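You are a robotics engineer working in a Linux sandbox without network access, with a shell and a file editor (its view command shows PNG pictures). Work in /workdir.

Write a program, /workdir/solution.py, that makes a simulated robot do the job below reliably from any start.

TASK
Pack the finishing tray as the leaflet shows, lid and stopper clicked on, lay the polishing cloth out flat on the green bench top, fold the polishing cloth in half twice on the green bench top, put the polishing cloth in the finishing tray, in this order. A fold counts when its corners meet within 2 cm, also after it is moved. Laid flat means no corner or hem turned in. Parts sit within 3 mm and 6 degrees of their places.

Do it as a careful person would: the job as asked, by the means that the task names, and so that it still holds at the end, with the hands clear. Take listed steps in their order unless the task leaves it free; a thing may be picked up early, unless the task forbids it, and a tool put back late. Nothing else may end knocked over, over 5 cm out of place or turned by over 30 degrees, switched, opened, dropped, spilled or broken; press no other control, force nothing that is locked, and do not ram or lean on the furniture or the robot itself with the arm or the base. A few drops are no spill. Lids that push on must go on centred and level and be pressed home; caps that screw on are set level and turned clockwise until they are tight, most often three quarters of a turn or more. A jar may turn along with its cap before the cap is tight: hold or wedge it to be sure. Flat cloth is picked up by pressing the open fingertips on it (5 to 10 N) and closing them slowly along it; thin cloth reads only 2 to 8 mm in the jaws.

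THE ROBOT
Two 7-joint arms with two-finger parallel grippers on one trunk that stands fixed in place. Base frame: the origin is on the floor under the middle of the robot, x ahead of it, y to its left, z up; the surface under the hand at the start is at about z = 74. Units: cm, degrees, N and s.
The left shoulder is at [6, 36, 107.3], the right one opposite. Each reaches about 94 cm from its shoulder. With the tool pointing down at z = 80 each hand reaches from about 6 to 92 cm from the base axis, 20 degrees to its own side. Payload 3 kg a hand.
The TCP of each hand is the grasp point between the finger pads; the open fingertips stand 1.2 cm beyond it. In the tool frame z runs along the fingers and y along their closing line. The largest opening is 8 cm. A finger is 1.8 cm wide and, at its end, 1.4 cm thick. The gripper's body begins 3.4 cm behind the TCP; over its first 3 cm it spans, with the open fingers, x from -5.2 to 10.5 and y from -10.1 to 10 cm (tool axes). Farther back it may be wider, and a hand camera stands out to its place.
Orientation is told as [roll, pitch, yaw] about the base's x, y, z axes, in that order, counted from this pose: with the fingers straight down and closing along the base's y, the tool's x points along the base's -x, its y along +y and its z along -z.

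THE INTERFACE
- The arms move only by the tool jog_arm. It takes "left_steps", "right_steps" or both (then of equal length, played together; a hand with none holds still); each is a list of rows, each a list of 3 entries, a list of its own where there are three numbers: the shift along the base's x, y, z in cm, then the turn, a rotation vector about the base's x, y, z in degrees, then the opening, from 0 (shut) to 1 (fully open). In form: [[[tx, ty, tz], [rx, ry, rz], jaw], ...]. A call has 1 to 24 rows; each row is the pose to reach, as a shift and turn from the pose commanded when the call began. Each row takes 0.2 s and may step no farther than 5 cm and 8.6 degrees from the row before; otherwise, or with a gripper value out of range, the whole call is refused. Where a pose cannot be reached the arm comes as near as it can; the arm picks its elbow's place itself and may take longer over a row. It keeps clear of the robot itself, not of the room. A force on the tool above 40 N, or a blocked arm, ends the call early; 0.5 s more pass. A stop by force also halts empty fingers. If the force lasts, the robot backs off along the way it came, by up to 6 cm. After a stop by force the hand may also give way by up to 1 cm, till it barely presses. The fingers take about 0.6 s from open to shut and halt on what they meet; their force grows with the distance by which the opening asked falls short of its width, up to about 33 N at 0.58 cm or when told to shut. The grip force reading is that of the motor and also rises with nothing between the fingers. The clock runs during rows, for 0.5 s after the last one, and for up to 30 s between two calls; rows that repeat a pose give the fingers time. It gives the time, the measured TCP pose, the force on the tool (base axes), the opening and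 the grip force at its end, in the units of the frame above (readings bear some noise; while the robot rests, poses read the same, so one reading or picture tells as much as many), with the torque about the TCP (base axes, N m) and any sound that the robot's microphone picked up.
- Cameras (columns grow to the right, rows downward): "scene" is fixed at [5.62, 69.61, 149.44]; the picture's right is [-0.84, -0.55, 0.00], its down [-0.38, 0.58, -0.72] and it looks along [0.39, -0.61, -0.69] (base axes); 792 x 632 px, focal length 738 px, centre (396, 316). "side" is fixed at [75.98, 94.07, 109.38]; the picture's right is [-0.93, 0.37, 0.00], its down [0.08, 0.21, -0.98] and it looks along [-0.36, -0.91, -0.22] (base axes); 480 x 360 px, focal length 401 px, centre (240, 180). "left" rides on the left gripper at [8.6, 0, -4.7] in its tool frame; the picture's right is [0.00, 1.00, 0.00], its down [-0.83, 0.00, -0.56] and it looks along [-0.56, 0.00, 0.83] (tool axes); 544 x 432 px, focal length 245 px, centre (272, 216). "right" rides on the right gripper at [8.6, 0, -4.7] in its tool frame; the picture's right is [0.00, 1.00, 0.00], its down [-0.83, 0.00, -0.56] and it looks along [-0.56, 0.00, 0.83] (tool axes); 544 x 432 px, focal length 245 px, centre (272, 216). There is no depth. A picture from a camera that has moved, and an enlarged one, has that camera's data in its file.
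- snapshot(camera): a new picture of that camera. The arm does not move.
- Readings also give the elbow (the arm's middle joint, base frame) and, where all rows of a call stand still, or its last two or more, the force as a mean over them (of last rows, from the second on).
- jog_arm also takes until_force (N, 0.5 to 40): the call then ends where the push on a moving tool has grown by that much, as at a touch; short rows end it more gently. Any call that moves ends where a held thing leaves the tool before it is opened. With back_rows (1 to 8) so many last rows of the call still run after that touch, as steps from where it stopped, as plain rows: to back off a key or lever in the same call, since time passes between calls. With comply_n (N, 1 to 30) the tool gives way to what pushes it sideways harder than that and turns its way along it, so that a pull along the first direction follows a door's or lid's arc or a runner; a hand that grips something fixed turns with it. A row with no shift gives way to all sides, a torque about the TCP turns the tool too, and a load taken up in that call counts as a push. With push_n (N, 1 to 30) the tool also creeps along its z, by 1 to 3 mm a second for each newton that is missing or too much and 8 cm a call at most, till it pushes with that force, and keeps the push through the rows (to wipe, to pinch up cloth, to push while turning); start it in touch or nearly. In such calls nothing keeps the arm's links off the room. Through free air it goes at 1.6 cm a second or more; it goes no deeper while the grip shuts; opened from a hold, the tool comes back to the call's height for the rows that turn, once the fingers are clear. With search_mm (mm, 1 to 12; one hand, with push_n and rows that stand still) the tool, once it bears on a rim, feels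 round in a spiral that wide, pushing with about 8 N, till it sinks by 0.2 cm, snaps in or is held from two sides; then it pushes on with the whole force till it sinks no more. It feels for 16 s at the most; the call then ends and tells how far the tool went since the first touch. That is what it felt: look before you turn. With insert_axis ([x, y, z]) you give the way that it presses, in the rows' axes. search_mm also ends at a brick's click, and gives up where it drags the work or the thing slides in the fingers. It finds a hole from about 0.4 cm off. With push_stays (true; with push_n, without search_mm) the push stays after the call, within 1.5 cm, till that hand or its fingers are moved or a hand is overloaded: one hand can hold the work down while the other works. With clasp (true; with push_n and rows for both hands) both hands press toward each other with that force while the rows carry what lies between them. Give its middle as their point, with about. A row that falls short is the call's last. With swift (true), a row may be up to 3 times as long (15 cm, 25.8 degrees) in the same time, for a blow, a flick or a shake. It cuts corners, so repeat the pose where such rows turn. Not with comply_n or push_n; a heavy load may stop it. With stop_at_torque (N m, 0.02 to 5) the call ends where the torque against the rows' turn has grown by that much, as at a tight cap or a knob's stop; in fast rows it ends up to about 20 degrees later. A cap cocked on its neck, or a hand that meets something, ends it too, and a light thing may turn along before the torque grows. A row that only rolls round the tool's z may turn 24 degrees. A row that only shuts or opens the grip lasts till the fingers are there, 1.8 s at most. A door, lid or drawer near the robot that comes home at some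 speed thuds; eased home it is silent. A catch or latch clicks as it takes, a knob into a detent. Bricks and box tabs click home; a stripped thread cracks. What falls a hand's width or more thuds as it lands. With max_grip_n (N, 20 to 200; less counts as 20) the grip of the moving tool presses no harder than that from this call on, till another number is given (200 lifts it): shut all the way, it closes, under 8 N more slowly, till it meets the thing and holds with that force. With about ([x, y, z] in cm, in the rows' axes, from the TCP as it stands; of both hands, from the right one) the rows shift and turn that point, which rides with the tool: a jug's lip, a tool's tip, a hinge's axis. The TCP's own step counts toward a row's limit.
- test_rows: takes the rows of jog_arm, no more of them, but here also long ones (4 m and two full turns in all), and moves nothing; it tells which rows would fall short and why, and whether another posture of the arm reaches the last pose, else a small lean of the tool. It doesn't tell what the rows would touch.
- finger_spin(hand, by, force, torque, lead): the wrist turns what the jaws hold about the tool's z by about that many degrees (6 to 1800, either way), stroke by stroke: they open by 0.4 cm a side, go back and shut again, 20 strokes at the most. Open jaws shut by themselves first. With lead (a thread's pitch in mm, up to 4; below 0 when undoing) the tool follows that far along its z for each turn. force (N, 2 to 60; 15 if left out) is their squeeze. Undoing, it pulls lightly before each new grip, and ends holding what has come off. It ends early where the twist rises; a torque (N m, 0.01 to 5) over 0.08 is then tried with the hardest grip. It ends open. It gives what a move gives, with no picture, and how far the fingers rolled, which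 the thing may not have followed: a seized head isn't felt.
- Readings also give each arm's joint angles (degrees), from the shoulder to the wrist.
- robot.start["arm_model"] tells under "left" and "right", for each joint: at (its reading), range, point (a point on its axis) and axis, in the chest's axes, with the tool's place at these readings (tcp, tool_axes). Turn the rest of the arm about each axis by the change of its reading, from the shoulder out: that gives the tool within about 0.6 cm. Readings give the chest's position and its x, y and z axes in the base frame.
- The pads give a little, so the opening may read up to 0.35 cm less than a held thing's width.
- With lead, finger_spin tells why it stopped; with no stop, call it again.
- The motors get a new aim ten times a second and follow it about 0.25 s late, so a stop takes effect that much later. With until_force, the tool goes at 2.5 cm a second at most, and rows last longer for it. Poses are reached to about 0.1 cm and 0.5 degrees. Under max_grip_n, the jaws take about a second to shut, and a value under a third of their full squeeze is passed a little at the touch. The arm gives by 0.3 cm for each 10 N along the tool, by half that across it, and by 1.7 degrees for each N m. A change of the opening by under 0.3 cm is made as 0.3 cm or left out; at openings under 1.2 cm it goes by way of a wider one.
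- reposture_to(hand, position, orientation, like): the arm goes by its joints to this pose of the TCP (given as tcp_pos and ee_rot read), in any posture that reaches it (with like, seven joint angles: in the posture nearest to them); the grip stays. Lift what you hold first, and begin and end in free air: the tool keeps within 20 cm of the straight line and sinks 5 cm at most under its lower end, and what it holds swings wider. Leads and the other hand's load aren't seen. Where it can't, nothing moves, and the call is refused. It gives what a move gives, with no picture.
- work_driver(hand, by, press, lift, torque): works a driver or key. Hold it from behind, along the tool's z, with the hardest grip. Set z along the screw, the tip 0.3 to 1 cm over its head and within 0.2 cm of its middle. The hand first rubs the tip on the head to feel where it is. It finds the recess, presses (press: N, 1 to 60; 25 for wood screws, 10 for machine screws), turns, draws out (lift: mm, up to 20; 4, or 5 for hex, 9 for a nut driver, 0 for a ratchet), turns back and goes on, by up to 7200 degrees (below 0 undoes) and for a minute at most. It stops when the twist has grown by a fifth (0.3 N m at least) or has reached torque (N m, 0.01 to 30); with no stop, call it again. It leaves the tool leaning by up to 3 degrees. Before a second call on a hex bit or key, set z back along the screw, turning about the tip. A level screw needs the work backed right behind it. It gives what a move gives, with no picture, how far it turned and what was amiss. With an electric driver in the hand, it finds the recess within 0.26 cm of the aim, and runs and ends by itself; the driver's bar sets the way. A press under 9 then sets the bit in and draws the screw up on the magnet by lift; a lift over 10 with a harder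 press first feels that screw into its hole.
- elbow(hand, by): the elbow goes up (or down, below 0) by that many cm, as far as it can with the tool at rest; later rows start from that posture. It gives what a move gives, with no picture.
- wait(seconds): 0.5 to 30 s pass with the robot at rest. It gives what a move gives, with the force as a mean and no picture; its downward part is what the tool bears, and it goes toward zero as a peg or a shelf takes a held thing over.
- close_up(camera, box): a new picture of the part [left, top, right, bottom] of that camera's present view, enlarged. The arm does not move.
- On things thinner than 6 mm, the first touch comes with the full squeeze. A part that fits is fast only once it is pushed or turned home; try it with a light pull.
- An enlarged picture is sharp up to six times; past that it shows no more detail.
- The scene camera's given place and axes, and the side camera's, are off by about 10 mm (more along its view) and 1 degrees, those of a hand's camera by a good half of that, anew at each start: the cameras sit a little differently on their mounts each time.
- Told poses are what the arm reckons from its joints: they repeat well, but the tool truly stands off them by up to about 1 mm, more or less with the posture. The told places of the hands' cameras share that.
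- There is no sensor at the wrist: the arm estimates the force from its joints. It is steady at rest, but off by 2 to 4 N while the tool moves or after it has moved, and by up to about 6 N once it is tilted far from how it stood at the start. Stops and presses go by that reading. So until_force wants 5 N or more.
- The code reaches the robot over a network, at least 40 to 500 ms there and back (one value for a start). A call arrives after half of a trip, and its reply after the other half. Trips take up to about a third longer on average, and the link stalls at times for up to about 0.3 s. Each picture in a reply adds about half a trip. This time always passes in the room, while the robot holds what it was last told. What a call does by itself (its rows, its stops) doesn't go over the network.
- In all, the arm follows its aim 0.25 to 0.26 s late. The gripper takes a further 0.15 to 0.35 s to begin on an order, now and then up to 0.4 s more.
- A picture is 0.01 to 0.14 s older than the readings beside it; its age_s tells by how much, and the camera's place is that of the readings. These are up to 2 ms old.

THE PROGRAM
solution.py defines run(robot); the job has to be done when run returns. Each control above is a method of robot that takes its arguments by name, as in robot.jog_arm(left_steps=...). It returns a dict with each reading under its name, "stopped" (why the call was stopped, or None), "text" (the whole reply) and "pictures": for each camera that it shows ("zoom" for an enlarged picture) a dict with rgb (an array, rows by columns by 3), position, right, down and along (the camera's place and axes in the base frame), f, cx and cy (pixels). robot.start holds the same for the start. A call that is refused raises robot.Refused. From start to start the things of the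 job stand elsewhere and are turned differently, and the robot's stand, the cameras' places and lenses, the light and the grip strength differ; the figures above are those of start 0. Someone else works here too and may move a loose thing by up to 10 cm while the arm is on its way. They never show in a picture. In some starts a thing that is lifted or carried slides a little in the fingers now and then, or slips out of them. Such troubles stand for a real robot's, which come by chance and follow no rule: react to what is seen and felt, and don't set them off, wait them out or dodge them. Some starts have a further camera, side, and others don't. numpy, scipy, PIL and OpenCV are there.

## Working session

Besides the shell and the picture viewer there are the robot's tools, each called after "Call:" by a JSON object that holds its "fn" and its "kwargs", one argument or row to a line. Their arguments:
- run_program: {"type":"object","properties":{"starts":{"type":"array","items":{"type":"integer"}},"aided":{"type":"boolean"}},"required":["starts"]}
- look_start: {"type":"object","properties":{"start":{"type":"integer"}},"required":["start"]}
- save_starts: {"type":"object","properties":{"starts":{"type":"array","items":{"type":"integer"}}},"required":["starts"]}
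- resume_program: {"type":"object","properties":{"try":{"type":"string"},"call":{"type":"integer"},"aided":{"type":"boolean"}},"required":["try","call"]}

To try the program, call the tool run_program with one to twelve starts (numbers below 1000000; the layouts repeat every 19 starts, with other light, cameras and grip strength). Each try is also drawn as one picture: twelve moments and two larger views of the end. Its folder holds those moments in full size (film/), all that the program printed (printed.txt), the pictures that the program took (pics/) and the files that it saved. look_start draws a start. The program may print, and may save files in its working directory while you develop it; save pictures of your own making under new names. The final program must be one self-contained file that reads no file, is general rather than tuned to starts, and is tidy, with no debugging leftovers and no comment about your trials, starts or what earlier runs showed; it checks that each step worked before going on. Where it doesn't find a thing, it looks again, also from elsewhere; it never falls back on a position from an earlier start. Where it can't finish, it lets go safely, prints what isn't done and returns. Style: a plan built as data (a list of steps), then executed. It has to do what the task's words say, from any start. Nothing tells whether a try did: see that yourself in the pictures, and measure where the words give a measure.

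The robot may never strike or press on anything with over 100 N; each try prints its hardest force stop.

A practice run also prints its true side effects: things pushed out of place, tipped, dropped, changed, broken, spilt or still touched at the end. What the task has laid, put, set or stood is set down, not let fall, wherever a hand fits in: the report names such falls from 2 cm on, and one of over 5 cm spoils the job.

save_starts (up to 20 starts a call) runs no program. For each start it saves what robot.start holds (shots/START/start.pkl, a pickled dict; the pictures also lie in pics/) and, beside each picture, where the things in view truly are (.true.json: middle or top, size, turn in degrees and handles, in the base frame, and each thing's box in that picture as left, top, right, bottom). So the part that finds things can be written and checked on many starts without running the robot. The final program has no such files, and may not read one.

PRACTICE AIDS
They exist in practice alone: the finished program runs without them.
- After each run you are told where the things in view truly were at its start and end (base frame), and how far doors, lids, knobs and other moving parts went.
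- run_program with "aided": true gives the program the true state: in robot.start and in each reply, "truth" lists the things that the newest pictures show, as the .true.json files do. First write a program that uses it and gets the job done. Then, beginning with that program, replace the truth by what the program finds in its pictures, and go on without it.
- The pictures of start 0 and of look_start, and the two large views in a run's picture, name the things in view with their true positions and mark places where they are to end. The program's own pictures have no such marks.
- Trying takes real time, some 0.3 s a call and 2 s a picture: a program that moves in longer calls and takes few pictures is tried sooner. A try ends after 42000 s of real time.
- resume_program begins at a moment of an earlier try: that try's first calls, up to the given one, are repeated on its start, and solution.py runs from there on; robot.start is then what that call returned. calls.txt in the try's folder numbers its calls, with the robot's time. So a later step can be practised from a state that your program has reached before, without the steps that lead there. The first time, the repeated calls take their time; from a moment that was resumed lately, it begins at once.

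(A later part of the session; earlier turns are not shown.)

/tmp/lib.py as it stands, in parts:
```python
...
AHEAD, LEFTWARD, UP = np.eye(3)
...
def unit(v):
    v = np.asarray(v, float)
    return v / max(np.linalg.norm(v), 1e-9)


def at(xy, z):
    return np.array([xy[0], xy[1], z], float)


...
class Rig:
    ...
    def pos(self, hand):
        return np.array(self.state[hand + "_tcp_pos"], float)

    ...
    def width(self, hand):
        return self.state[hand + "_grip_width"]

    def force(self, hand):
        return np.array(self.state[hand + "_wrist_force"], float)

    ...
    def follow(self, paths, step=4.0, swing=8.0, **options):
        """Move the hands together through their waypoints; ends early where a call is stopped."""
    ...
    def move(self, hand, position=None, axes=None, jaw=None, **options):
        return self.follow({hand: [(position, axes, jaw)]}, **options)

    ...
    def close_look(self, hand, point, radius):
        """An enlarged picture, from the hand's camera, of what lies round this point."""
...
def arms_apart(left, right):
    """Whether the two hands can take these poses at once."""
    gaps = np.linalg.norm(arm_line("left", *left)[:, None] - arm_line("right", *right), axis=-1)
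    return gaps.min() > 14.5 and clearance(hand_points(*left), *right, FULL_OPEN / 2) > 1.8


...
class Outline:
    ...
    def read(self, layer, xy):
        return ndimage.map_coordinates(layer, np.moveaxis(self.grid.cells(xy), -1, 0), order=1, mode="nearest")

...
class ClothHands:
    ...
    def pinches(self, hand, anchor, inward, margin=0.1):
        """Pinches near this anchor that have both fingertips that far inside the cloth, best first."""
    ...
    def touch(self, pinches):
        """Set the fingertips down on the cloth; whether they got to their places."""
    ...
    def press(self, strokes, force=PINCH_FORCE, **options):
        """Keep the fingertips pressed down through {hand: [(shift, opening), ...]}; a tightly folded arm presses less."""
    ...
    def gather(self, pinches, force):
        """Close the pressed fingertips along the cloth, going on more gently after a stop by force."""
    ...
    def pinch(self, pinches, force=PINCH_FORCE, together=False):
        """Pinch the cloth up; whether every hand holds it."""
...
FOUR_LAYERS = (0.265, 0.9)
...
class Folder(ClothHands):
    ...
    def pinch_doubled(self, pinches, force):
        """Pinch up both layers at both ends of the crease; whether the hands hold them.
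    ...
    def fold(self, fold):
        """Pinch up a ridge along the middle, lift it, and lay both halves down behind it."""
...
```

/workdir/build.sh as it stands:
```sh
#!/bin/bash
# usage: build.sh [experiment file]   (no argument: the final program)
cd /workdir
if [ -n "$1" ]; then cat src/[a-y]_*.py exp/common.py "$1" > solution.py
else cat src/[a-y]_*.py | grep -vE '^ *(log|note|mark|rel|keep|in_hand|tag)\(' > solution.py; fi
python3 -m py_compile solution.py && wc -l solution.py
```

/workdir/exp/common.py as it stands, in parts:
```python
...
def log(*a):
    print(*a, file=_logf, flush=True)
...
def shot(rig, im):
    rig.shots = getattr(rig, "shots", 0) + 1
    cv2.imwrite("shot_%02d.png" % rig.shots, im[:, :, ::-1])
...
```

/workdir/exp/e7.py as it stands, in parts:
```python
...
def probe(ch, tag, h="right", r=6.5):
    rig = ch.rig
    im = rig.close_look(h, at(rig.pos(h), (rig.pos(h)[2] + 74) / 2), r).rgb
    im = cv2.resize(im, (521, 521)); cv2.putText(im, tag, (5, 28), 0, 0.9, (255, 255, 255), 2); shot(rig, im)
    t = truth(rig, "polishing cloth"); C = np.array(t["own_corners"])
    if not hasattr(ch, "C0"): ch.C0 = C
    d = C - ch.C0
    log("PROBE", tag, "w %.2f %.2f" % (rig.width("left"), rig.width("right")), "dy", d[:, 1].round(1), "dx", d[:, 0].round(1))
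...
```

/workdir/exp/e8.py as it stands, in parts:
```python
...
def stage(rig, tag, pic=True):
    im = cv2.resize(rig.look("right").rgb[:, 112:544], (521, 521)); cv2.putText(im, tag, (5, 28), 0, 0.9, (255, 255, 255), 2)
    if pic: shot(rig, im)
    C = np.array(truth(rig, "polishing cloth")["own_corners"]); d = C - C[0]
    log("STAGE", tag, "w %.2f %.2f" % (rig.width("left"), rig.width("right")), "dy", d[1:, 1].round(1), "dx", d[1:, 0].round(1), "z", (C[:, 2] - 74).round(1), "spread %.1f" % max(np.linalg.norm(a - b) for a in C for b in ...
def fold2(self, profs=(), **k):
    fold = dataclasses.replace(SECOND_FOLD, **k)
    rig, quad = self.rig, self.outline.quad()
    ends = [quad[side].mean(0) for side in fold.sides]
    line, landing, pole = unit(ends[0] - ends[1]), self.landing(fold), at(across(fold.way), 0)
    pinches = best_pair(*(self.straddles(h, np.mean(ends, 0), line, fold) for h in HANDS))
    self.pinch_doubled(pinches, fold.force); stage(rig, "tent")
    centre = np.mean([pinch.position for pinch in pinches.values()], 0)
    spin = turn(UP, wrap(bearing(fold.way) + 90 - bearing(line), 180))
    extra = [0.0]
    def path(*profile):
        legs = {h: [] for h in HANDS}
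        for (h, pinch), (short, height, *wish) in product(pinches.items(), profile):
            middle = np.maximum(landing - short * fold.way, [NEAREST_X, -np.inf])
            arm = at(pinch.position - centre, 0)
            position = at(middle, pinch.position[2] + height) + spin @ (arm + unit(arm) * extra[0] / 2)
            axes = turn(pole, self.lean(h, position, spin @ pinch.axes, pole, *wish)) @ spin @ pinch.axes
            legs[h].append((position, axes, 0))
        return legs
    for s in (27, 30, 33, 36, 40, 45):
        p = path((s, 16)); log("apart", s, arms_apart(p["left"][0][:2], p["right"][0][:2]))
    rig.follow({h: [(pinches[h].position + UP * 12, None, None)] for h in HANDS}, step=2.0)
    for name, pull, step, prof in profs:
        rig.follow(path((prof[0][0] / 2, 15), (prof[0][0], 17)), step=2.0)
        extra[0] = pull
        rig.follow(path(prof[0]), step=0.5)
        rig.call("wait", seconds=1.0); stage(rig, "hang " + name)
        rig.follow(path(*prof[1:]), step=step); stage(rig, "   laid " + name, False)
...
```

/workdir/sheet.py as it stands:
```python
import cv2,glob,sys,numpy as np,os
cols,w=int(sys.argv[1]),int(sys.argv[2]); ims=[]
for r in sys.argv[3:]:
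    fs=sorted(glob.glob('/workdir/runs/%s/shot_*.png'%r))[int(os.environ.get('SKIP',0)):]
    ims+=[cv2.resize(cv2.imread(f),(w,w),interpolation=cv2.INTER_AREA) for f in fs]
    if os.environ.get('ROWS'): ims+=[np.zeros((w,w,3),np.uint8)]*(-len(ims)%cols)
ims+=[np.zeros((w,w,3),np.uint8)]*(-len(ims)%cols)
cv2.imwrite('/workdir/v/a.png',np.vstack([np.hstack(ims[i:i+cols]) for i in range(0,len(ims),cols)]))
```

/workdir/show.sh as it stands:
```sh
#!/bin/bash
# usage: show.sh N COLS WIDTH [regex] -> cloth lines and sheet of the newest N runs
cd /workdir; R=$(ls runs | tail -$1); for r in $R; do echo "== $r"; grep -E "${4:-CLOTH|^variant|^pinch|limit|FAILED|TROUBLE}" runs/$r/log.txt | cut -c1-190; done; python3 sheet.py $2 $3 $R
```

View /workdir/v/a.png

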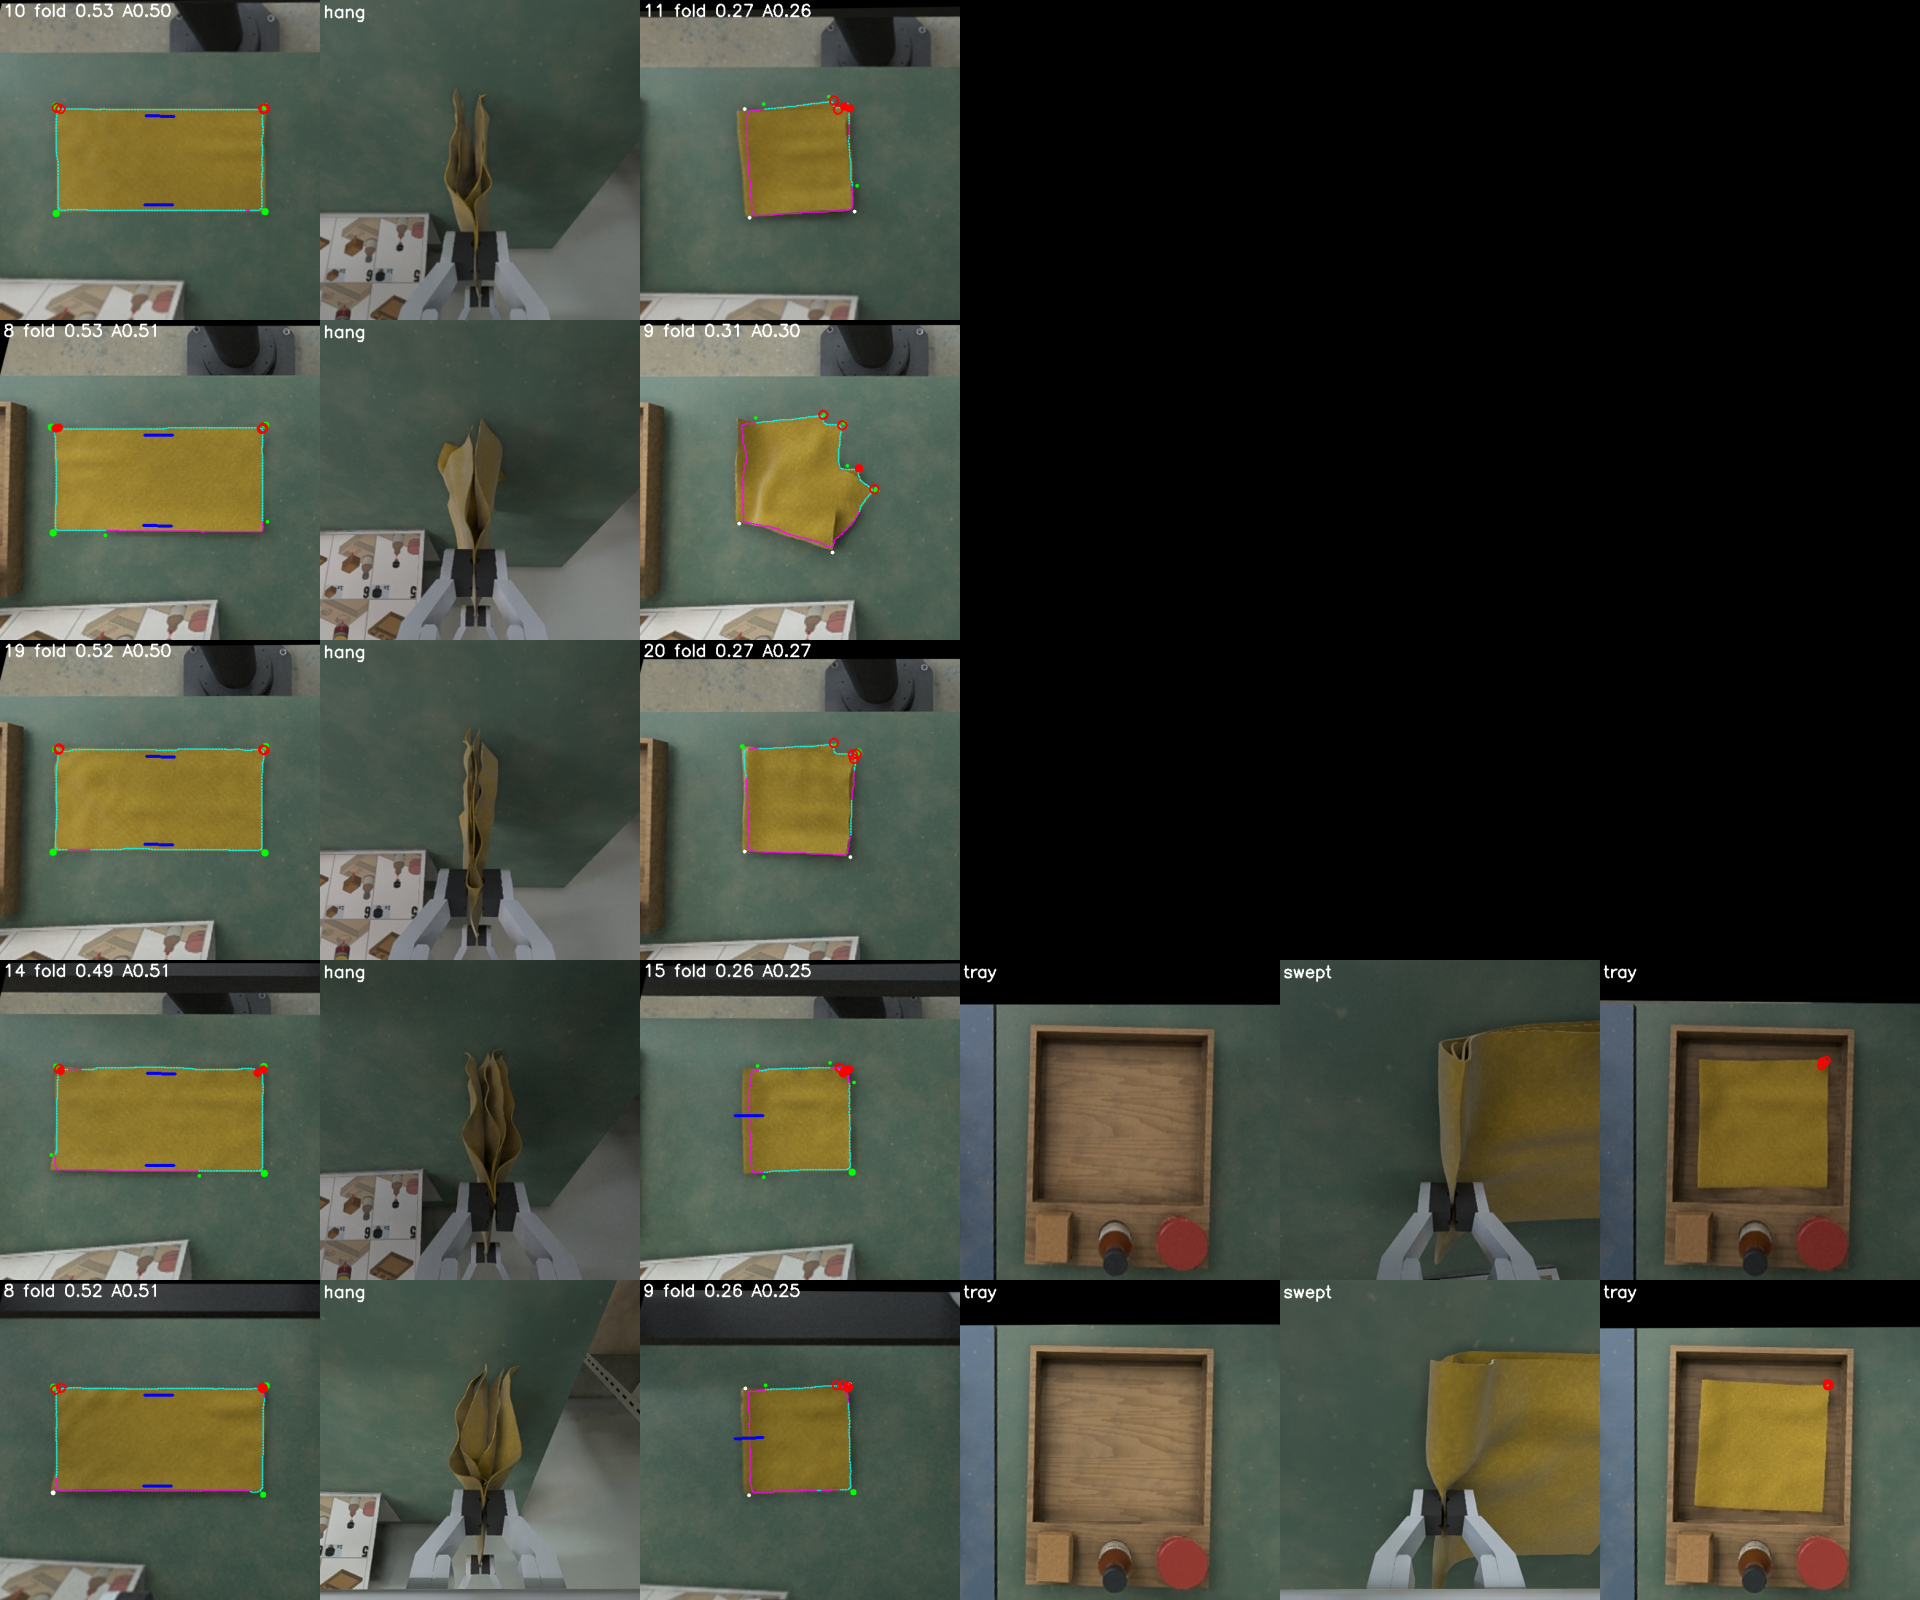

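```bash
cd /workdir && awk '/^#468 /{f=1} /^#487 /{f=0} f' runs/134_start5/log.txt | cut -c1-200; python3 - <<'EOF'
s=open('/workdir/exp/e8.py').read()
s=s.replace('def fold2(self, profs=(), **k):','''def probe(ch, tag, h="right", r=4.5):
    rig = ch.rig
    im = rig.close_look(h, at(rig.pos(h), (rig.pos(h)[2] + 74) / 2), r).rgb
    im = cv2.resize(im, (521, 521)); cv2.putText(im, tag, (5, 28), 0, 0.9, (255, 255, 255), 2); shot(rig, im)
    log("PROBE", tag, "w %.2f %.2f" % (rig.width("left"), rig.width("right")), "FL", rig.force("left"), "FR", rig.force("right"), rig.pos("right"))
def doubled(self, pinches, force, attempts):
    rig, left, right = self.rig, pinches["left"], pinches["right"]
    self.touch(pinches)
    self.press({"right": [(0.0, right.opening)]}, attempts[0][3], push_stays=True)
    self.gather({"left": left}, force)
    span = left.position - right.position
    radius = np.linalg.norm(span) - 1.0; low = 0
    for high, extra, dx, hold, f, opening in attempts:
        if low:
            rig.move("right", right.position + UP * 0.1, step=0.3)
            self.press({"right": [(0.0, width) for width in np.linspace(0, right.opening, 14)]}, hold, push_stays=True)
            if dx or opening != right.opening:
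                right.position = right.position + dx * unit(span); right.opening = opening
                rig.follow({"right": [(rig.pos("right") + UP * 0.8, None, None), (right.position + UP * 0.8, None, opening / 8), (None, None, None), (right.position + UP * 0.05, None, None)]}, step=0.4)
                self.press({"right": [(0.0, right.opening)]}, hold, push_stays=True)
        rig.follow({"left": [(left.position + UP * z + unit(span) * (np.sqrt((radius + extra * k / 7) ** 2 - z ** 2) - radius), None, 0.0)
                             for k, z in enumerate(np.linspace(low, high, 8))]})
        probe(self, "taut %s" % high)
        self.gather({"right": right}, f)
        rig.follow({"right": [(right.position + UP * 1.0, None, 0.0)] * 2}); probe(self, "got %.2f" % rig.width("right"))
        low = high
        if FOUR_LAYERS[0] < rig.width("right") < FOUR_LAYERS[1]: break
    rig.follow({h: [(pinch.position + UP * high, None, None)] for h, pinch in pinches.items()}, step=1.0)
    return FOUR_LAYERS[0] < rig.width("right")
def fold2(self, profs=(), attempts=(), **k):''')
s=s.replace('self.pinch_doubled(pinches, fold.force); stage(rig, "tent")','ok = doubled(self, pinches, fold.force, attempts); stage(rig, "tent")\n    if not ok or not profs: return')
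s=s.replace('''    for s in (27, 30, 33, 36, 40, 45):
        p = path((s, 16)); log("apart", s, arms_apart(p["left"][0][:2], p["right"][0][:2]))
''','')
s=s.replace('stage(rig, "hang " + name)','stage(rig, "hang " + name, False)')
open('/workdir/exp/e8.py','w').write(s)
EOF
./build.sh exp/e8.py; echo 0 > variant.txt; cat > variants.txt <<'EOF'
[("134_start5","fold2",dict(attempts=A,profs=[
("now",.8,1.6,[(29,16.3),(28,15.1),(12,12.1),(7,8.8),(1.5,1.5),(0,.6)]),
("mid",.8,1.6,[(29,16.3),(28,14.5),(20,12),(5,9.5),(-2,1.5),(-4,.6)]),
("low",.8,1.6,[(29,16.3),(28,14.5),(20,12),(14,8),(8,1.5),(-4,.6)]),
("tips",.8,1.6,[(29,16.3),(28,14.5),(22,13),(7,12),(2,8.5),(-3,1.5),(-4,.6)]),
("bob",.8,2.5,[(29,16.3),(28,14.5),(20,12),(16,9),(14,12),(10,8.5),(8,11.5),(4,7),(2,9),(-3,1.5),(-4,.6)]),
("tilt",.8,1.6,[(29,16.3,-30),(28,14.5,-30),(20,12,-38),(5,9.5,-45),(-2,5,-40),(-4,3,-25),(-4,.6)]),
("now",.8,1.6,[(29,16.3),(28,15.1),(12,12.1),(7,8.8),(1.5,1.5),(0,.6)]),
])) for A in [[(6.5,0.5,0,6,6,4.6),(8,0.5,0,6,9,4.6),(8,0.5,0.5,6,6,4.6),(8,0.5,0,3.2,3.2,4.6)]]]
EOF
```

```text
#468  t=897 (7s) l [57.04, -4.83, 75.52] [0, -12, 180] w4.59 F[-2.3, 1.1, 3.3] e-3  
#469  t=899 (7s) r [42.32, -4.6, 75.61] [0, -12, 0] w4.59 F[-0.2, 0.4, 4.7] e1  
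#470  t=900 (6s) r [42.32, -4.56, 75.59] [0, -12, 0] w4.60 F[0.2, -0.8, 7.3] e1  
#471  t=910 (42s) l [57.06, -4.79, 75.51] [0, -12, -180] w0.37 F[0.7, 1.9, 7.1] e-3  
#472  t=912 (11s) l [56.23, -4.85, 79.66] [0, -12, -180] w0.35 F[-1.2, 0.2, 0.4] e-3  
#473  t=917 (23s) r [42.33, -4.64, 75.66] [0, -12, 0] w0.22 F[0.4, -1.0, 6.7] e1  
#474  t=918 (7s) r [42.21, -4.59, 76.17] [0, -12, 0] w0.21 F[-0.4, -0.4, 1.4] e2  
pinched 0.35 0.21
#475  t=919 (7s) r [42.35, -4.61, 75.65] [0, -12, 0] w0.21 F[0.1, 0.2, 5.6] e1  
#476  t=923 (21s) r [42.45, -4.58, 75.59] [0, -12, 0] w4.60 F[-1.5, 0.8, 9.3] e1  
#477  t=926 (13s) l [55.34, -4.78, 81.98] [0, -12, -180] w0.35 F[-0.5, 1.4, -0.9] e-3  
#478  t=933 (37s) r [42.41, -4.57, 75.59] [0, -12, 0] w0.20 F[-0.2, -0.6, 5.7] e1  
#479  t=934 (5s) r [42.29, -4.75, 76.21] [0, -12, 0] w0.20 F[-0.7, -1.3, -0.4] e2  
pinched 0.35 0.2
#480  t=936 (5s) r [42.3, -4.55, 75.59] [0, -12, 0] w0.20 F[-1.2, -0.3, 1.5] e1  
#481  t=940 (18s) r [42.38, -4.48, 75.56] [0, -12, 0] w4.61 F[-2.2, 0.2, 8.6] e1  
#482  t=942 (10s) l [54.43, -4.81, 83.39] [0, -12, -180] w0.35 F[-1.4, 1.0, -0.8] e-3  
#483  t=952 (44s) r [42.35, -4.55, 75.56] [0, -12, 0] w0.23 F[1.4, -0.2, 6.6] e1  
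#484  t=953 (4s) r [42.21, -4.66, 76.21] [0, -12, 0] w0.22 F[0.4, -0.7, -0.7] e1  
pinched 0.35 0.22
#485  t=955 (10s) l [56.98, -4.88, 83.41] [0, -12, -180] w0.35 F[-2.4, -0.1, 1.1] e-3 r [42.37, -4.63, 83.49] [0, -12, 0] w0.22 F[0.5, 0.4, 1.0] e2  
#486  t=959 (18s) l [56.2, 16.97, 91.86] [0, -12, 180] w0.35 F[-6.7, -0.6, 1.6] e-2 r [40.99, 17.08, 91.86] [0, -12, 0] w0.22 F[6.1, -1.1, 0.3] e3  
2430 solution.py
```

Call:
{"fn": "resume_program", "kwargs": {
  "try": "134_start5",
  "call": 464,
  "aided": true
}}

```text
start 5: the program ran to its end; ended at 1047 s after 84 calls; force stops 1, the hardest at 40 N; side effects: polishing cloth is still touched; picture: runs/135_start5/film.png
truly, at the start (base frame, cm): wax tin middle [39.2, 30.2, 76.0], turned 126.0 degrees; teak oil bottle middle [44.2, 38.5, 78.1], turned -37.0 degrees; cork rubbing block middle [60.6, 13.8, 75.8], turned -179.0 degrees; wax tin lid middle [46.0, 6.1, 74.6], turned 65.0 degrees; bottle stopper middle [51.8, 19.8, 75.2], turned -143.0 degrees; polishing cloth middle [70.0, 27.8, 75.9], its own corners [[64.5, 33.4, 74.1], [60.4, 22.6, 74.3], [79.7, 29.7, 74.1], [71.3, 38.3, 74.1]], 23% lying open; green bench top top [63.5, -5.0, 74.0], turned -90.0 degrees; finishing tray top [48.5, -38.0, 74.6], turned -90.0 degrees; leaflet middle [79.3, -15.7, 87.3], turned -88.0 degrees; finishing tray middle [52.0, -38.0, 75.4], turned -90.0 degrees
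truly, at the end (base frame, cm): wax tin middle [63.7, -30.6, 77.2], turned 127.0 degrees; teak oil bottle middle [63.3, -38.6, 79.3], turned -89.0 degrees; cork rubbing block middle [63.1, -46.0, 77.0], turned -91.0 degrees; wax tin lid middle [63.7, -30.6, 79.0], turned 33.0 degrees; bottle stopper middle [63.3, -38.6, 83.4], turned 147.0 degrees; polishing cloth middle [47.9, -6.4, 74.6], its own corners [[38.7, -0.5, 74.1], [38.8, -3.2, 74.1], [39.5, 1.3, 74.3], [39.6, 1.0, 74.2]], 24% lying open; green bench top top [63.5, -5.0, 74.0], turned -90.0 degrees; finishing tray top [48.7, -38.0, 74.6], turned -91.0 degrees; leaflet middle [79.3, -15.7, 87.3], turned -88.0 degrees; finishing tray middle [52.2, -38.0, 75.4], turned -91.0 degrees
```

```bash
cd /workdir; SKIP=1 ./show.sh 1 5 380 'STAGE|PROBE|limit|TROUBLE'
```

```text
== 135_start5
PROBE taut 6.5 w 0.22 4.58 FL [-3.8  0.3 -1.8] FR [-0.1  0.3  7. ] [42.38 -4.6  75.59]
PROBE got 0.21 w 0.22 0.21 FL [-1.6  0.5  0.1] FR [0.  0.2 1.5] [42.17 -4.64 76.14]
PROBE taut 8 w 0.22 4.58 FL [0.  0.5 0.4] FR [-2.7 -0.1  7.1] [42.33 -4.55 75.43]
PROBE got 0.25 w 0.22 0.25 FL [0.  0.6 0.7] FR [-1.4  0.3  0.9] [42.29 -4.58 76.17]
#28  t=936 (14s) r [42.25, -4.68, 75.41] [0, -12, 0] w3.49 F[-2.0, 0.3, 2.3] e1 stopped in row 14 (right hand): the force on the tool passed its limit at 4 
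PROBE taut 8 w 0.22 4.60 FL [-1.3  1.4  1.1] FR [-1.2 -2.2  7.1] [42.82 -4.56 75.46]
PROBE got 0.30 w 0.22 0.30 FL [0.  0.5 1. ] FR [0.2 0.8 1.2] [42.77 -4.73 76.14]
STAGE tent w 0.22 0.30 dy [ 1.5 16.4 16.3] dx [ 0.  -0.2  0. ] z [0.6 0.6 0.3 0.2] spread 16.4
STAGE hang now w 0.22 0.30 dy [0.1 1.7 1.6] dx [-0.8  0.4  0.2] z [3.7 6.2 3.5 3.8] spread 3.4
STAGE    laid now w 0.23 0.31 dy [-2.9  1.1  0.8] dx [-0.7  0.1  0.2] z [0.1 0.2 0.3 0.2] spread 4.1
STAGE hang mid w 0.22 0.30 dy [0.  2.5 1.6] dx [-0.8  0.3  0.2] z [3.8 5.9 3.6 3.8] spread 3.6
STAGE    laid mid w 0.23 0.32 dy [-2.4  1.1  0.8] dx [-0.3  0.5  0.6] z [0.1 0.2 0.3 0.2] spread 3.6
STAGE hang low w 0.22 0.30 dy [0.3 1.9 1.3] dx [-0.2  0.9  0.9] z [3.9 5.8 3.6 3.8] spread 2.9
STAGE    laid low w 0.23 0.31 dy [-2.6  1.5  1.1] dx [0.1 0.6 0.8] z [0.1 0.1 0.3 0.2] spread 4.1
STAGE hang tips w 0.22 0.30 dy [0.1 1.8 1.2] dx [0.6 0.9 1.1] z [4.1 5.8 3.8 3.9] spread 2.6
STAGE    laid tips w 0.23 0.30 dy [-2.6  1.9  1.5] dx [0.1 0.7 0.9] z [0.1 0.2 0.2 0.1] spread 4.5
STAGE hang bob w 0.22 0.30 dy [0.2 2.1 1.5] dx [0.2 0.7 0.8] z [4.  5.8 3.7 3.8] spread 2.9
STAGE    laid bob w 0.23 0.30 dy [-2.7  2.   1.6] dx [0.  0.7 0.9] z [0.1 0.1 0.2 0.1] spread 4.8
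STAGE hang tilt w 0.22 0.30 dy [0.3 1.4 1.3] dx [-0.6  0.4  0.4] z [4.1 6.4 3.5 3.9] spread 3.3
STAGE    laid tilt w 0.22 0.30 dy [-2.6  3.2  2.6] dx [-0.2  0.5  0.6] z [0.1 0.1 0.2 0.1] spread 5.8
STAGE hang now w 0.22 0.30 dy [0.  1.8 1.7] dx [-0.1  0.5  0.6] z [3.8 5.9 3.8 4. ] spread 2.8
STAGE    laid now w 0.22 0.30 dy [-2.8  1.8  1.5] dx [0.1 0.8 0.9] z [0.1 0.1 0.3 0.2] spread 4.7
```

View /workdir/v/a.png

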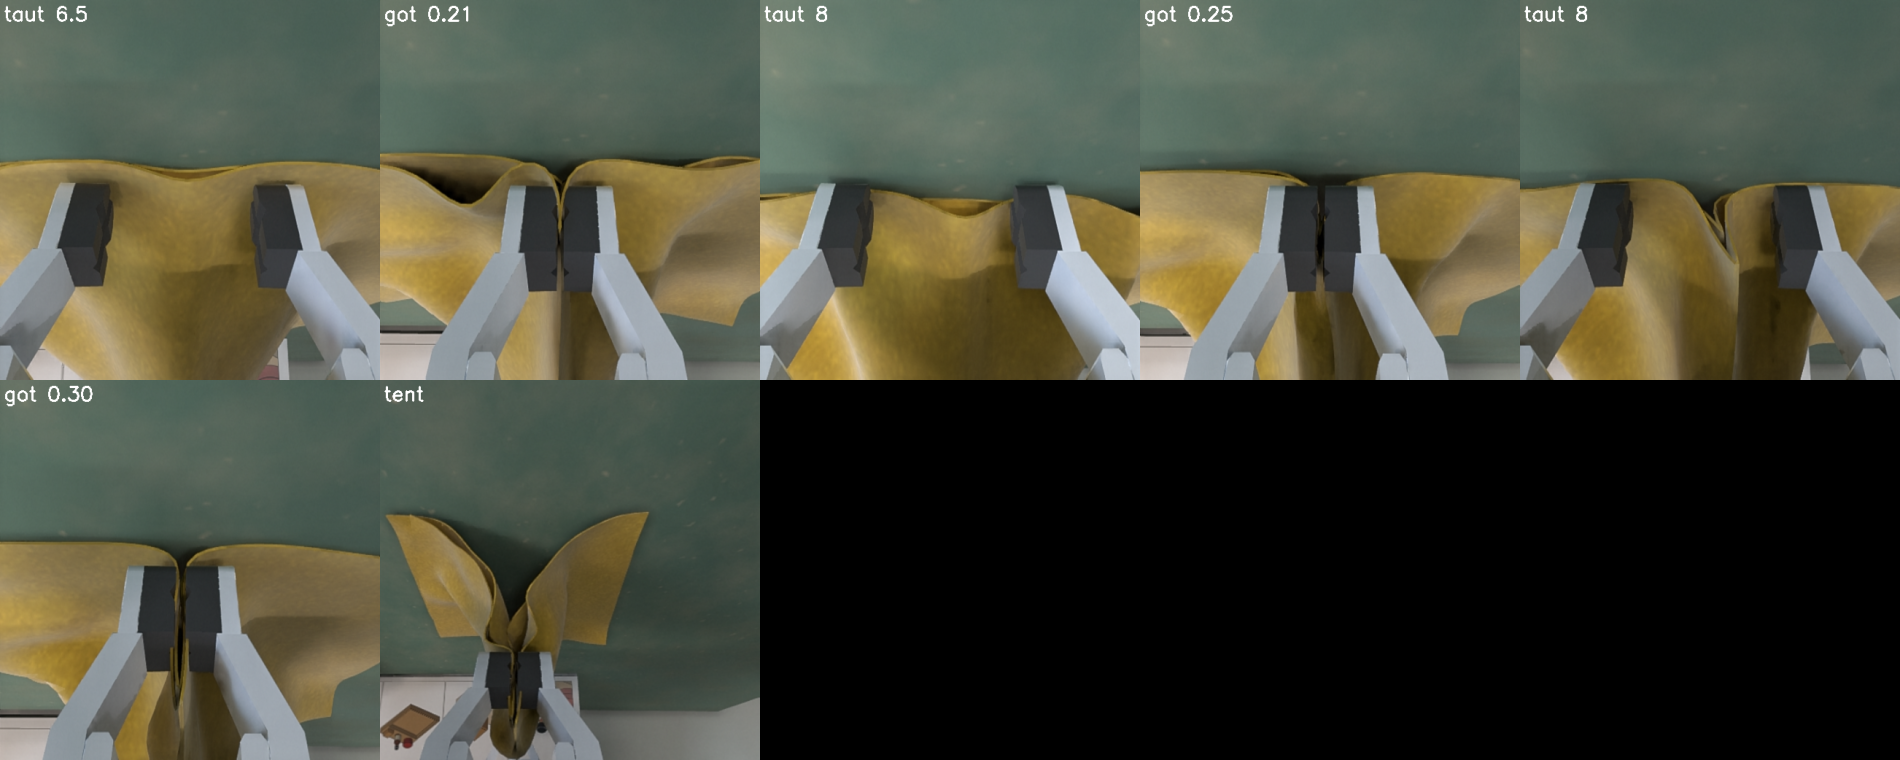

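```bash
cd /workdir && cat build.sh && wc -l src/* && cat src/a_head* src/b_rig*
```

```text
#!/bin/bash
# usage: build.sh [experiment file]   (no argument: the final program)
cd /workdir
if [ -n "$1" ]; then cat src/[a-y]_*.py exp/common.py "$1" > solution.py
else cat src/[a-y]_*.py | grep -vE '^ *(log|note|mark|rel|keep|in_hand|tag)\(' > solution.py; fi
python3 -m py_compile solution.py && wc -l solution.py
    75 src/a_head.py
   201 src/b_rig.py
   101 src/c_see.py
   321 src/d_parts.py
   254 src/e_bench.py
   388 src/f_pack.py
   211 src/g_sheet.py
   424 src/h_cloth.py
   199 src/i_fold.py
    59 src/j_plan.py
  2233 total
"""Pack the finishing tray, then spread, fold and stow the polishing cloth.

Everything is found in the pictures of the two hand cameras. Lengths are in cm and angles in degrees, in the base frame.
"""

from dataclasses import dataclass
from functools import partial
from itertools import combinations, product
from typing import Callable

import numpy as np
import cv2
from scipy import ndimage, optimize
from scipy.spatial.transform import Rotation

HANDS = ("left", "right")
SIDE = {"left": 1.0, "right": -1.0}
OTHER = {"left": "right", "right": "left"}
SHOULDER = {"left": np.array([6.0, 36.0, 107.3]), "right": np.array([6.0, -36.0, 107.3])}
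BENCH_Z = 74.0
BENCH_TINT = np.array([0.82, 1.0, 0.87])
TIP = 1.2
FULL_OPEN = 8.0
TOOL_DOWN = np.diag([-1.0, 1.0, -1.0])
CAMERA_IN_TOOL = np.array([8.6, 0.0, -4.7])
CAMERA_AXES = np.array([[0.0, -0.827, -0.562], [1.0, 0.0, 0.0], [0.0, -0.562, 0.827]])
AHEAD, LEFTWARD, UP = np.eye(3)


class Trouble(Exception):
    """A step could not be carried out."""


def unit(v):
    v = np.asarray(v, float)
    return v / max(np.linalg.norm(v), 1e-9)


def at(xy, z):
    return np.array([xy[0], xy[1], z], float)


def heading(deg):
    return np.array([np.cos(np.radians(deg)), np.sin(np.radians(deg))])


def bearing(v):
    return np.degrees(np.arctan2(v[1], v[0]))


def across(v):
    """The level vector turned a quarter turn to the left."""
    return np.stack([-v[..., 1], v[..., 0]], -1)


def wrap(deg, period=360.0):
    return (deg + period / 2) % period - period / 2


def turn(axis, deg):
    return Rotation.from_rotvec(unit(axis) * np.radians(deg)).as_matrix()


def angle_between(first, second):
    return np.degrees(Rotation.from_matrix(second @ first.T).magnitude())


def tool(yaw=0.0, pitch=0.0, roll=0.0):
    """Tool axes; a positive pitch swings the fingers toward the camera's side."""
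    return Rotation.from_euler("xyz", [roll, pitch, yaw], degrees=True).as_matrix() @ TOOL_DOWN


def tip_height(axes):
    """How far the TCP stands above the fingers' lowest edge."""
    return TIP * abs(axes[2, 2]) + 0.9 * abs(axes[2, 0])


# ---------------------------------------------------------------- cameras

class View:
    """A picture together with the place and axes of the camera that took it."""

    def __init__(self, picture, correction=None, gain=None):
        self.rgb = np.clip(picture["rgb"] * (1.0 if gain is None else gain), 0, 255).astype(np.uint8)
        self.f = float(picture["f"])
        self.centre = np.array([picture["cx"], picture["cy"]], float) - 0.5
        self.told_pos = np.array(picture["position"], float)
        told = np.column_stack([picture["right"], picture["down"], picture["along"]])
        self.told_axes = Rotation.from_matrix(told).as_matrix()
        self.correct(np.zeros(6) if correction is None else correction)

    def correct(self, correction):
        self.pos = self.told_pos + self.told_axes @ correction[:3]
        self.axes = self.told_axes @ Rotation.from_rotvec(np.radians(correction[3:6])).as_matrix()

    def project(self, points):
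        local = (np.asarray(points, float) - self.pos) @ self.axes
        return self.centre + self.f * local[..., :2] / np.maximum(local[..., 2:], 1e-3)

    def rays(self, pixels):
        flat = (np.asarray(pixels, float) - self.centre) / self.f
        return np.concatenate([flat, np.ones(flat.shape[:-1] + (1,))], -1) @ self.axes.T

    def on_plane(self, pixels, z):
        rays = self.rays(pixels)
        return self.pos + rays * ((z - self.pos[2]) / np.minimum(rays[..., 2:], -1e-3))

    def sample(self, image, points, border=0):
        px = np.clip(self.project(points), -1e4, 1e4).astype(np.float32)
        flat = px.reshape(-1, px.shape[-2], 2)
        out = cv2.remap(image, flat[..., 0], flat[..., 1], cv2.INTER_LINEAR,
                        borderMode=cv2.BORDER_CONSTANT, borderValue=border)
        return out.reshape(px.shape[:-1] + image.shape[2:])


class Grid:
    """A level raster over the bench: rows run along the base's x, columns along its y."""

    def __init__(self, low, high, cell):
        self.low, self.cell = np.array(low, float), cell
        self.shape = tuple(np.ceil((np.array(high) - self.low) / cell).astype(int) + 1)

    def points(self, z):
        return self.world(np.moveaxis(np.indices(self.shape), 0, -1), z)

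    def world(self, cells, z=None):
        xy = self.low + self.cell * np.asarray(cells, float)
        return xy if z is None else np.concatenate([xy, np.full(xy.shape[:-1] + (1,), z)], -1)

    def cells(self, xy):
        return (np.asarray(xy, float)[..., :2] - self.low) / self.cell


# ---------------------------------------------------------------- arms

NEAREST, FARTHEST = 22.3, 69.0
LONGEST_ROW = 4.9


def stretch(hand, position, axes):
    """How far the wrist would stand from the shoulder."""
    arm = position - 20.7 * axes[:, 2] - SHOULDER[hand]
    along = arm @ axes[:, 2]
    return np.hypot(np.linalg.norm(arm - along * axes[:, 2]) - 8.8, along)


def yaw_of(hand, axes):
    """The tool's yaw, counted the way round that this hand's last joint can take."""
    return wrap(bearing(axes[:, 1]) - 90 + 50 * SIDE[hand]) - 50 * SIDE[hand]


def twist(hand, position, axes):
    """The last joint's turn from the arm's plane; positive toward its nearer stop."""
    return SIDE[hand] * (yaw_of(hand, axes) - bearing(position - SHOULDER[hand]))


def between(hand, first, last, share):
    """Tool axes on the way from first to last, turning the way round that the last joint can take."""
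    yaws = yaw_of(hand, first), yaw_of(hand, last)
    leans = turn(UP, -yaws[0]) @ first, turn(UP, -yaws[1]) @ last
    change = Rotation.from_matrix(leans[1] @ leans[0].T).as_rotvec()
    return turn(UP, yaws[0] + share * (yaws[1] - yaws[0])) @ Rotation.from_rotvec(share * change).as_matrix() @ leans[0]


def reachable(hand, position, axes):
    """Whether the hand can take this pose and rise straight up from it."""
    nearest = min(stretch(hand, position + UP * rise, axes) for rise in (0, 6, 12, 18))
    return (nearest > NEAREST + 0.5 and stretch(hand, position, axes) < FARTHEST
            and -185 < twist(hand, position, axes) < 108)


def keep_off(hand, position, axes):
    """The position, moved away from the shoulder if the elbow could not fold that far."""
    while stretch(hand, position, axes) < NEAREST:
        position = position + 0.2 * unit(at(position - 20.7 * axes[:, 2] - SHOULDER[hand], 0))
    return position


class Rig:
    """The two arms and their cameras, driven by poses in the base frame."""

    def __init__(self, robot):
        self.robot = robot
        self.state = dict(robot.start)
        self.jaw = {h: min(1.0, self.width(h) / FULL_OPEN) for h in HANDS}
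        pictures = robot.start["pictures"] or {h: robot.snapshot(camera=h)["pictures"][h] for h in HANDS}
        self.lens = {h: (pictures[h]["f"], np.array([pictures[h]["cx"], pictures[h]["cy"]])) for h in HANDS}
        self.correction = {}
        self.gain = {}
        self.heard = ""

    def call(self, name, **arguments):
        reply = getattr(self.robot, name)(**arguments)
        if "left_tcp_pos" in reply:
            self.state = reply
        self.heard += str(reply.get("heard") or "")
        return reply

    def pos(self, hand):
        return np.array(self.state[hand + "_tcp_pos"], float)

    def axes(self, hand):
        roll, pitch, yaw = self.state[hand + "_ee_rot"]
        return tool(yaw, pitch, roll)

    def width(self, hand):
        return self.state[hand + "_grip_width"]

    def force(self, hand):
        return np.array(self.state[hand + "_wrist_force"], float)

    def rows(self, paths, step, swing):
        """Rows for {hand: [(position, axes, opening), ...]}; None keeps a part of the pose."""
        now = {h: (self.pos(h), self.axes(h), self.jaw[h]) for h in paths}
        origin = dict(now)
        rows = {h: [] for h in paths}
        for leg in zip(*paths.values()):
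            goal = {h: tuple(old if new is None else new for old, new in zip(now[h], pose))
                    for h, pose in zip(paths, leg)}
            spin = {h: Rotation.from_matrix(goal[h][1] @ now[h][1].T).as_rotvec() for h in paths}
            count = max(max(np.linalg.norm(goal[h][0] - now[h][0]) / step,
                            np.degrees(np.linalg.norm(spin[h])) / swing) for h in paths)
            count = max(1, int(np.ceil(count - 1e-6)))
            for h in paths:
                for share in np.arange(1, count + 1) / count:
                    axes = Rotation.from_rotvec(share * spin[h]).as_matrix() @ now[h][1]
                    before = (rows[h] or [origin[h]])[-1][0]
                    shift = keep_off(h, now[h][0] + share * (goal[h][0] - now[h][0]), axes) - before
                    rows[h].append((before + unit(shift) * min(np.linalg.norm(shift), LONGEST_ROW), axes,
                                    now[h][2] + share * (goal[h][2] - now[h][2])))
            now = goal
        return origin, rows

    def follow(self, paths, step=4.0, swing=8.0, **options):
        """Move the hands together through their waypoints; ends early where a call is stopped."""
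        origin, rows = self.rows(paths, step, swing)
        total = len(next(iter(rows.values())))
        size = int(np.ceil(total / np.ceil(total / 24)))
        for first in range(0, total, size):
            steps = {}
            for h in paths:
                chunk = rows[h][first:first + size]
                steps[h + "_steps"] = [
                    [(p - origin[h][0]).tolist(),
                     Rotation.from_matrix(axes @ origin[h][1].T).as_rotvec(degrees=True).tolist(),
                     float(np.clip(jaw, 0, 1))] for p, axes, jaw in chunk]
                origin[h] = chunk[-1]
                self.jaw[h] = chunk[-1][2]
            reply = self.call("jog_arm", **steps, **options)
            if reply["stopped"]:
                break
        return reply

    def move(self, hand, position=None, axes=None, jaw=None, **options):
        return self.follow({hand: [(position, axes, jaw)]}, **options)

    def raise_elbows(self):
        """Bring back an elbow that has swung in toward the other arm."""
        for h in HANDS:
            wrist = self.pos(h) - 20.7 * self.axes(h)[:, 2] - SHOULDER[h]
            if SIDE[h] * (self.state[h + "_elbow"] - SHOULDER[h])[:2] @ across(unit(wrist[:2])) < -6:
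                self.call("elbow", hand=h, by=20)

    def look(self, camera):
        picture = self.call("snapshot", camera=camera)["pictures"][camera]
        return View(picture, self.correction.get(camera), self.gain.get(camera))

    def close_look(self, hand, point, radius):
        """An enlarged picture, from the hand's camera, of what lies round this point."""
        local = ((point - self.pos(hand)) @ self.axes(hand) - CAMERA_IN_TOOL) @ CAMERA_AXES
        focal, centre = self.lens[hand]
        half = min(focal * radius / local[2] / centre[1], 1.0) * centre
        middle = np.clip(centre + focal * local[:2] / local[2], half, 2 * centre - half)
        box = [int(round(edge)) for edge in (*(middle - half), *(middle + half))]
        picture = self.call("close_up", camera=hand, box=box)["pictures"]["zoom"]
        return View(picture, self.correction.get(hand), self.gain.get(hand))
```

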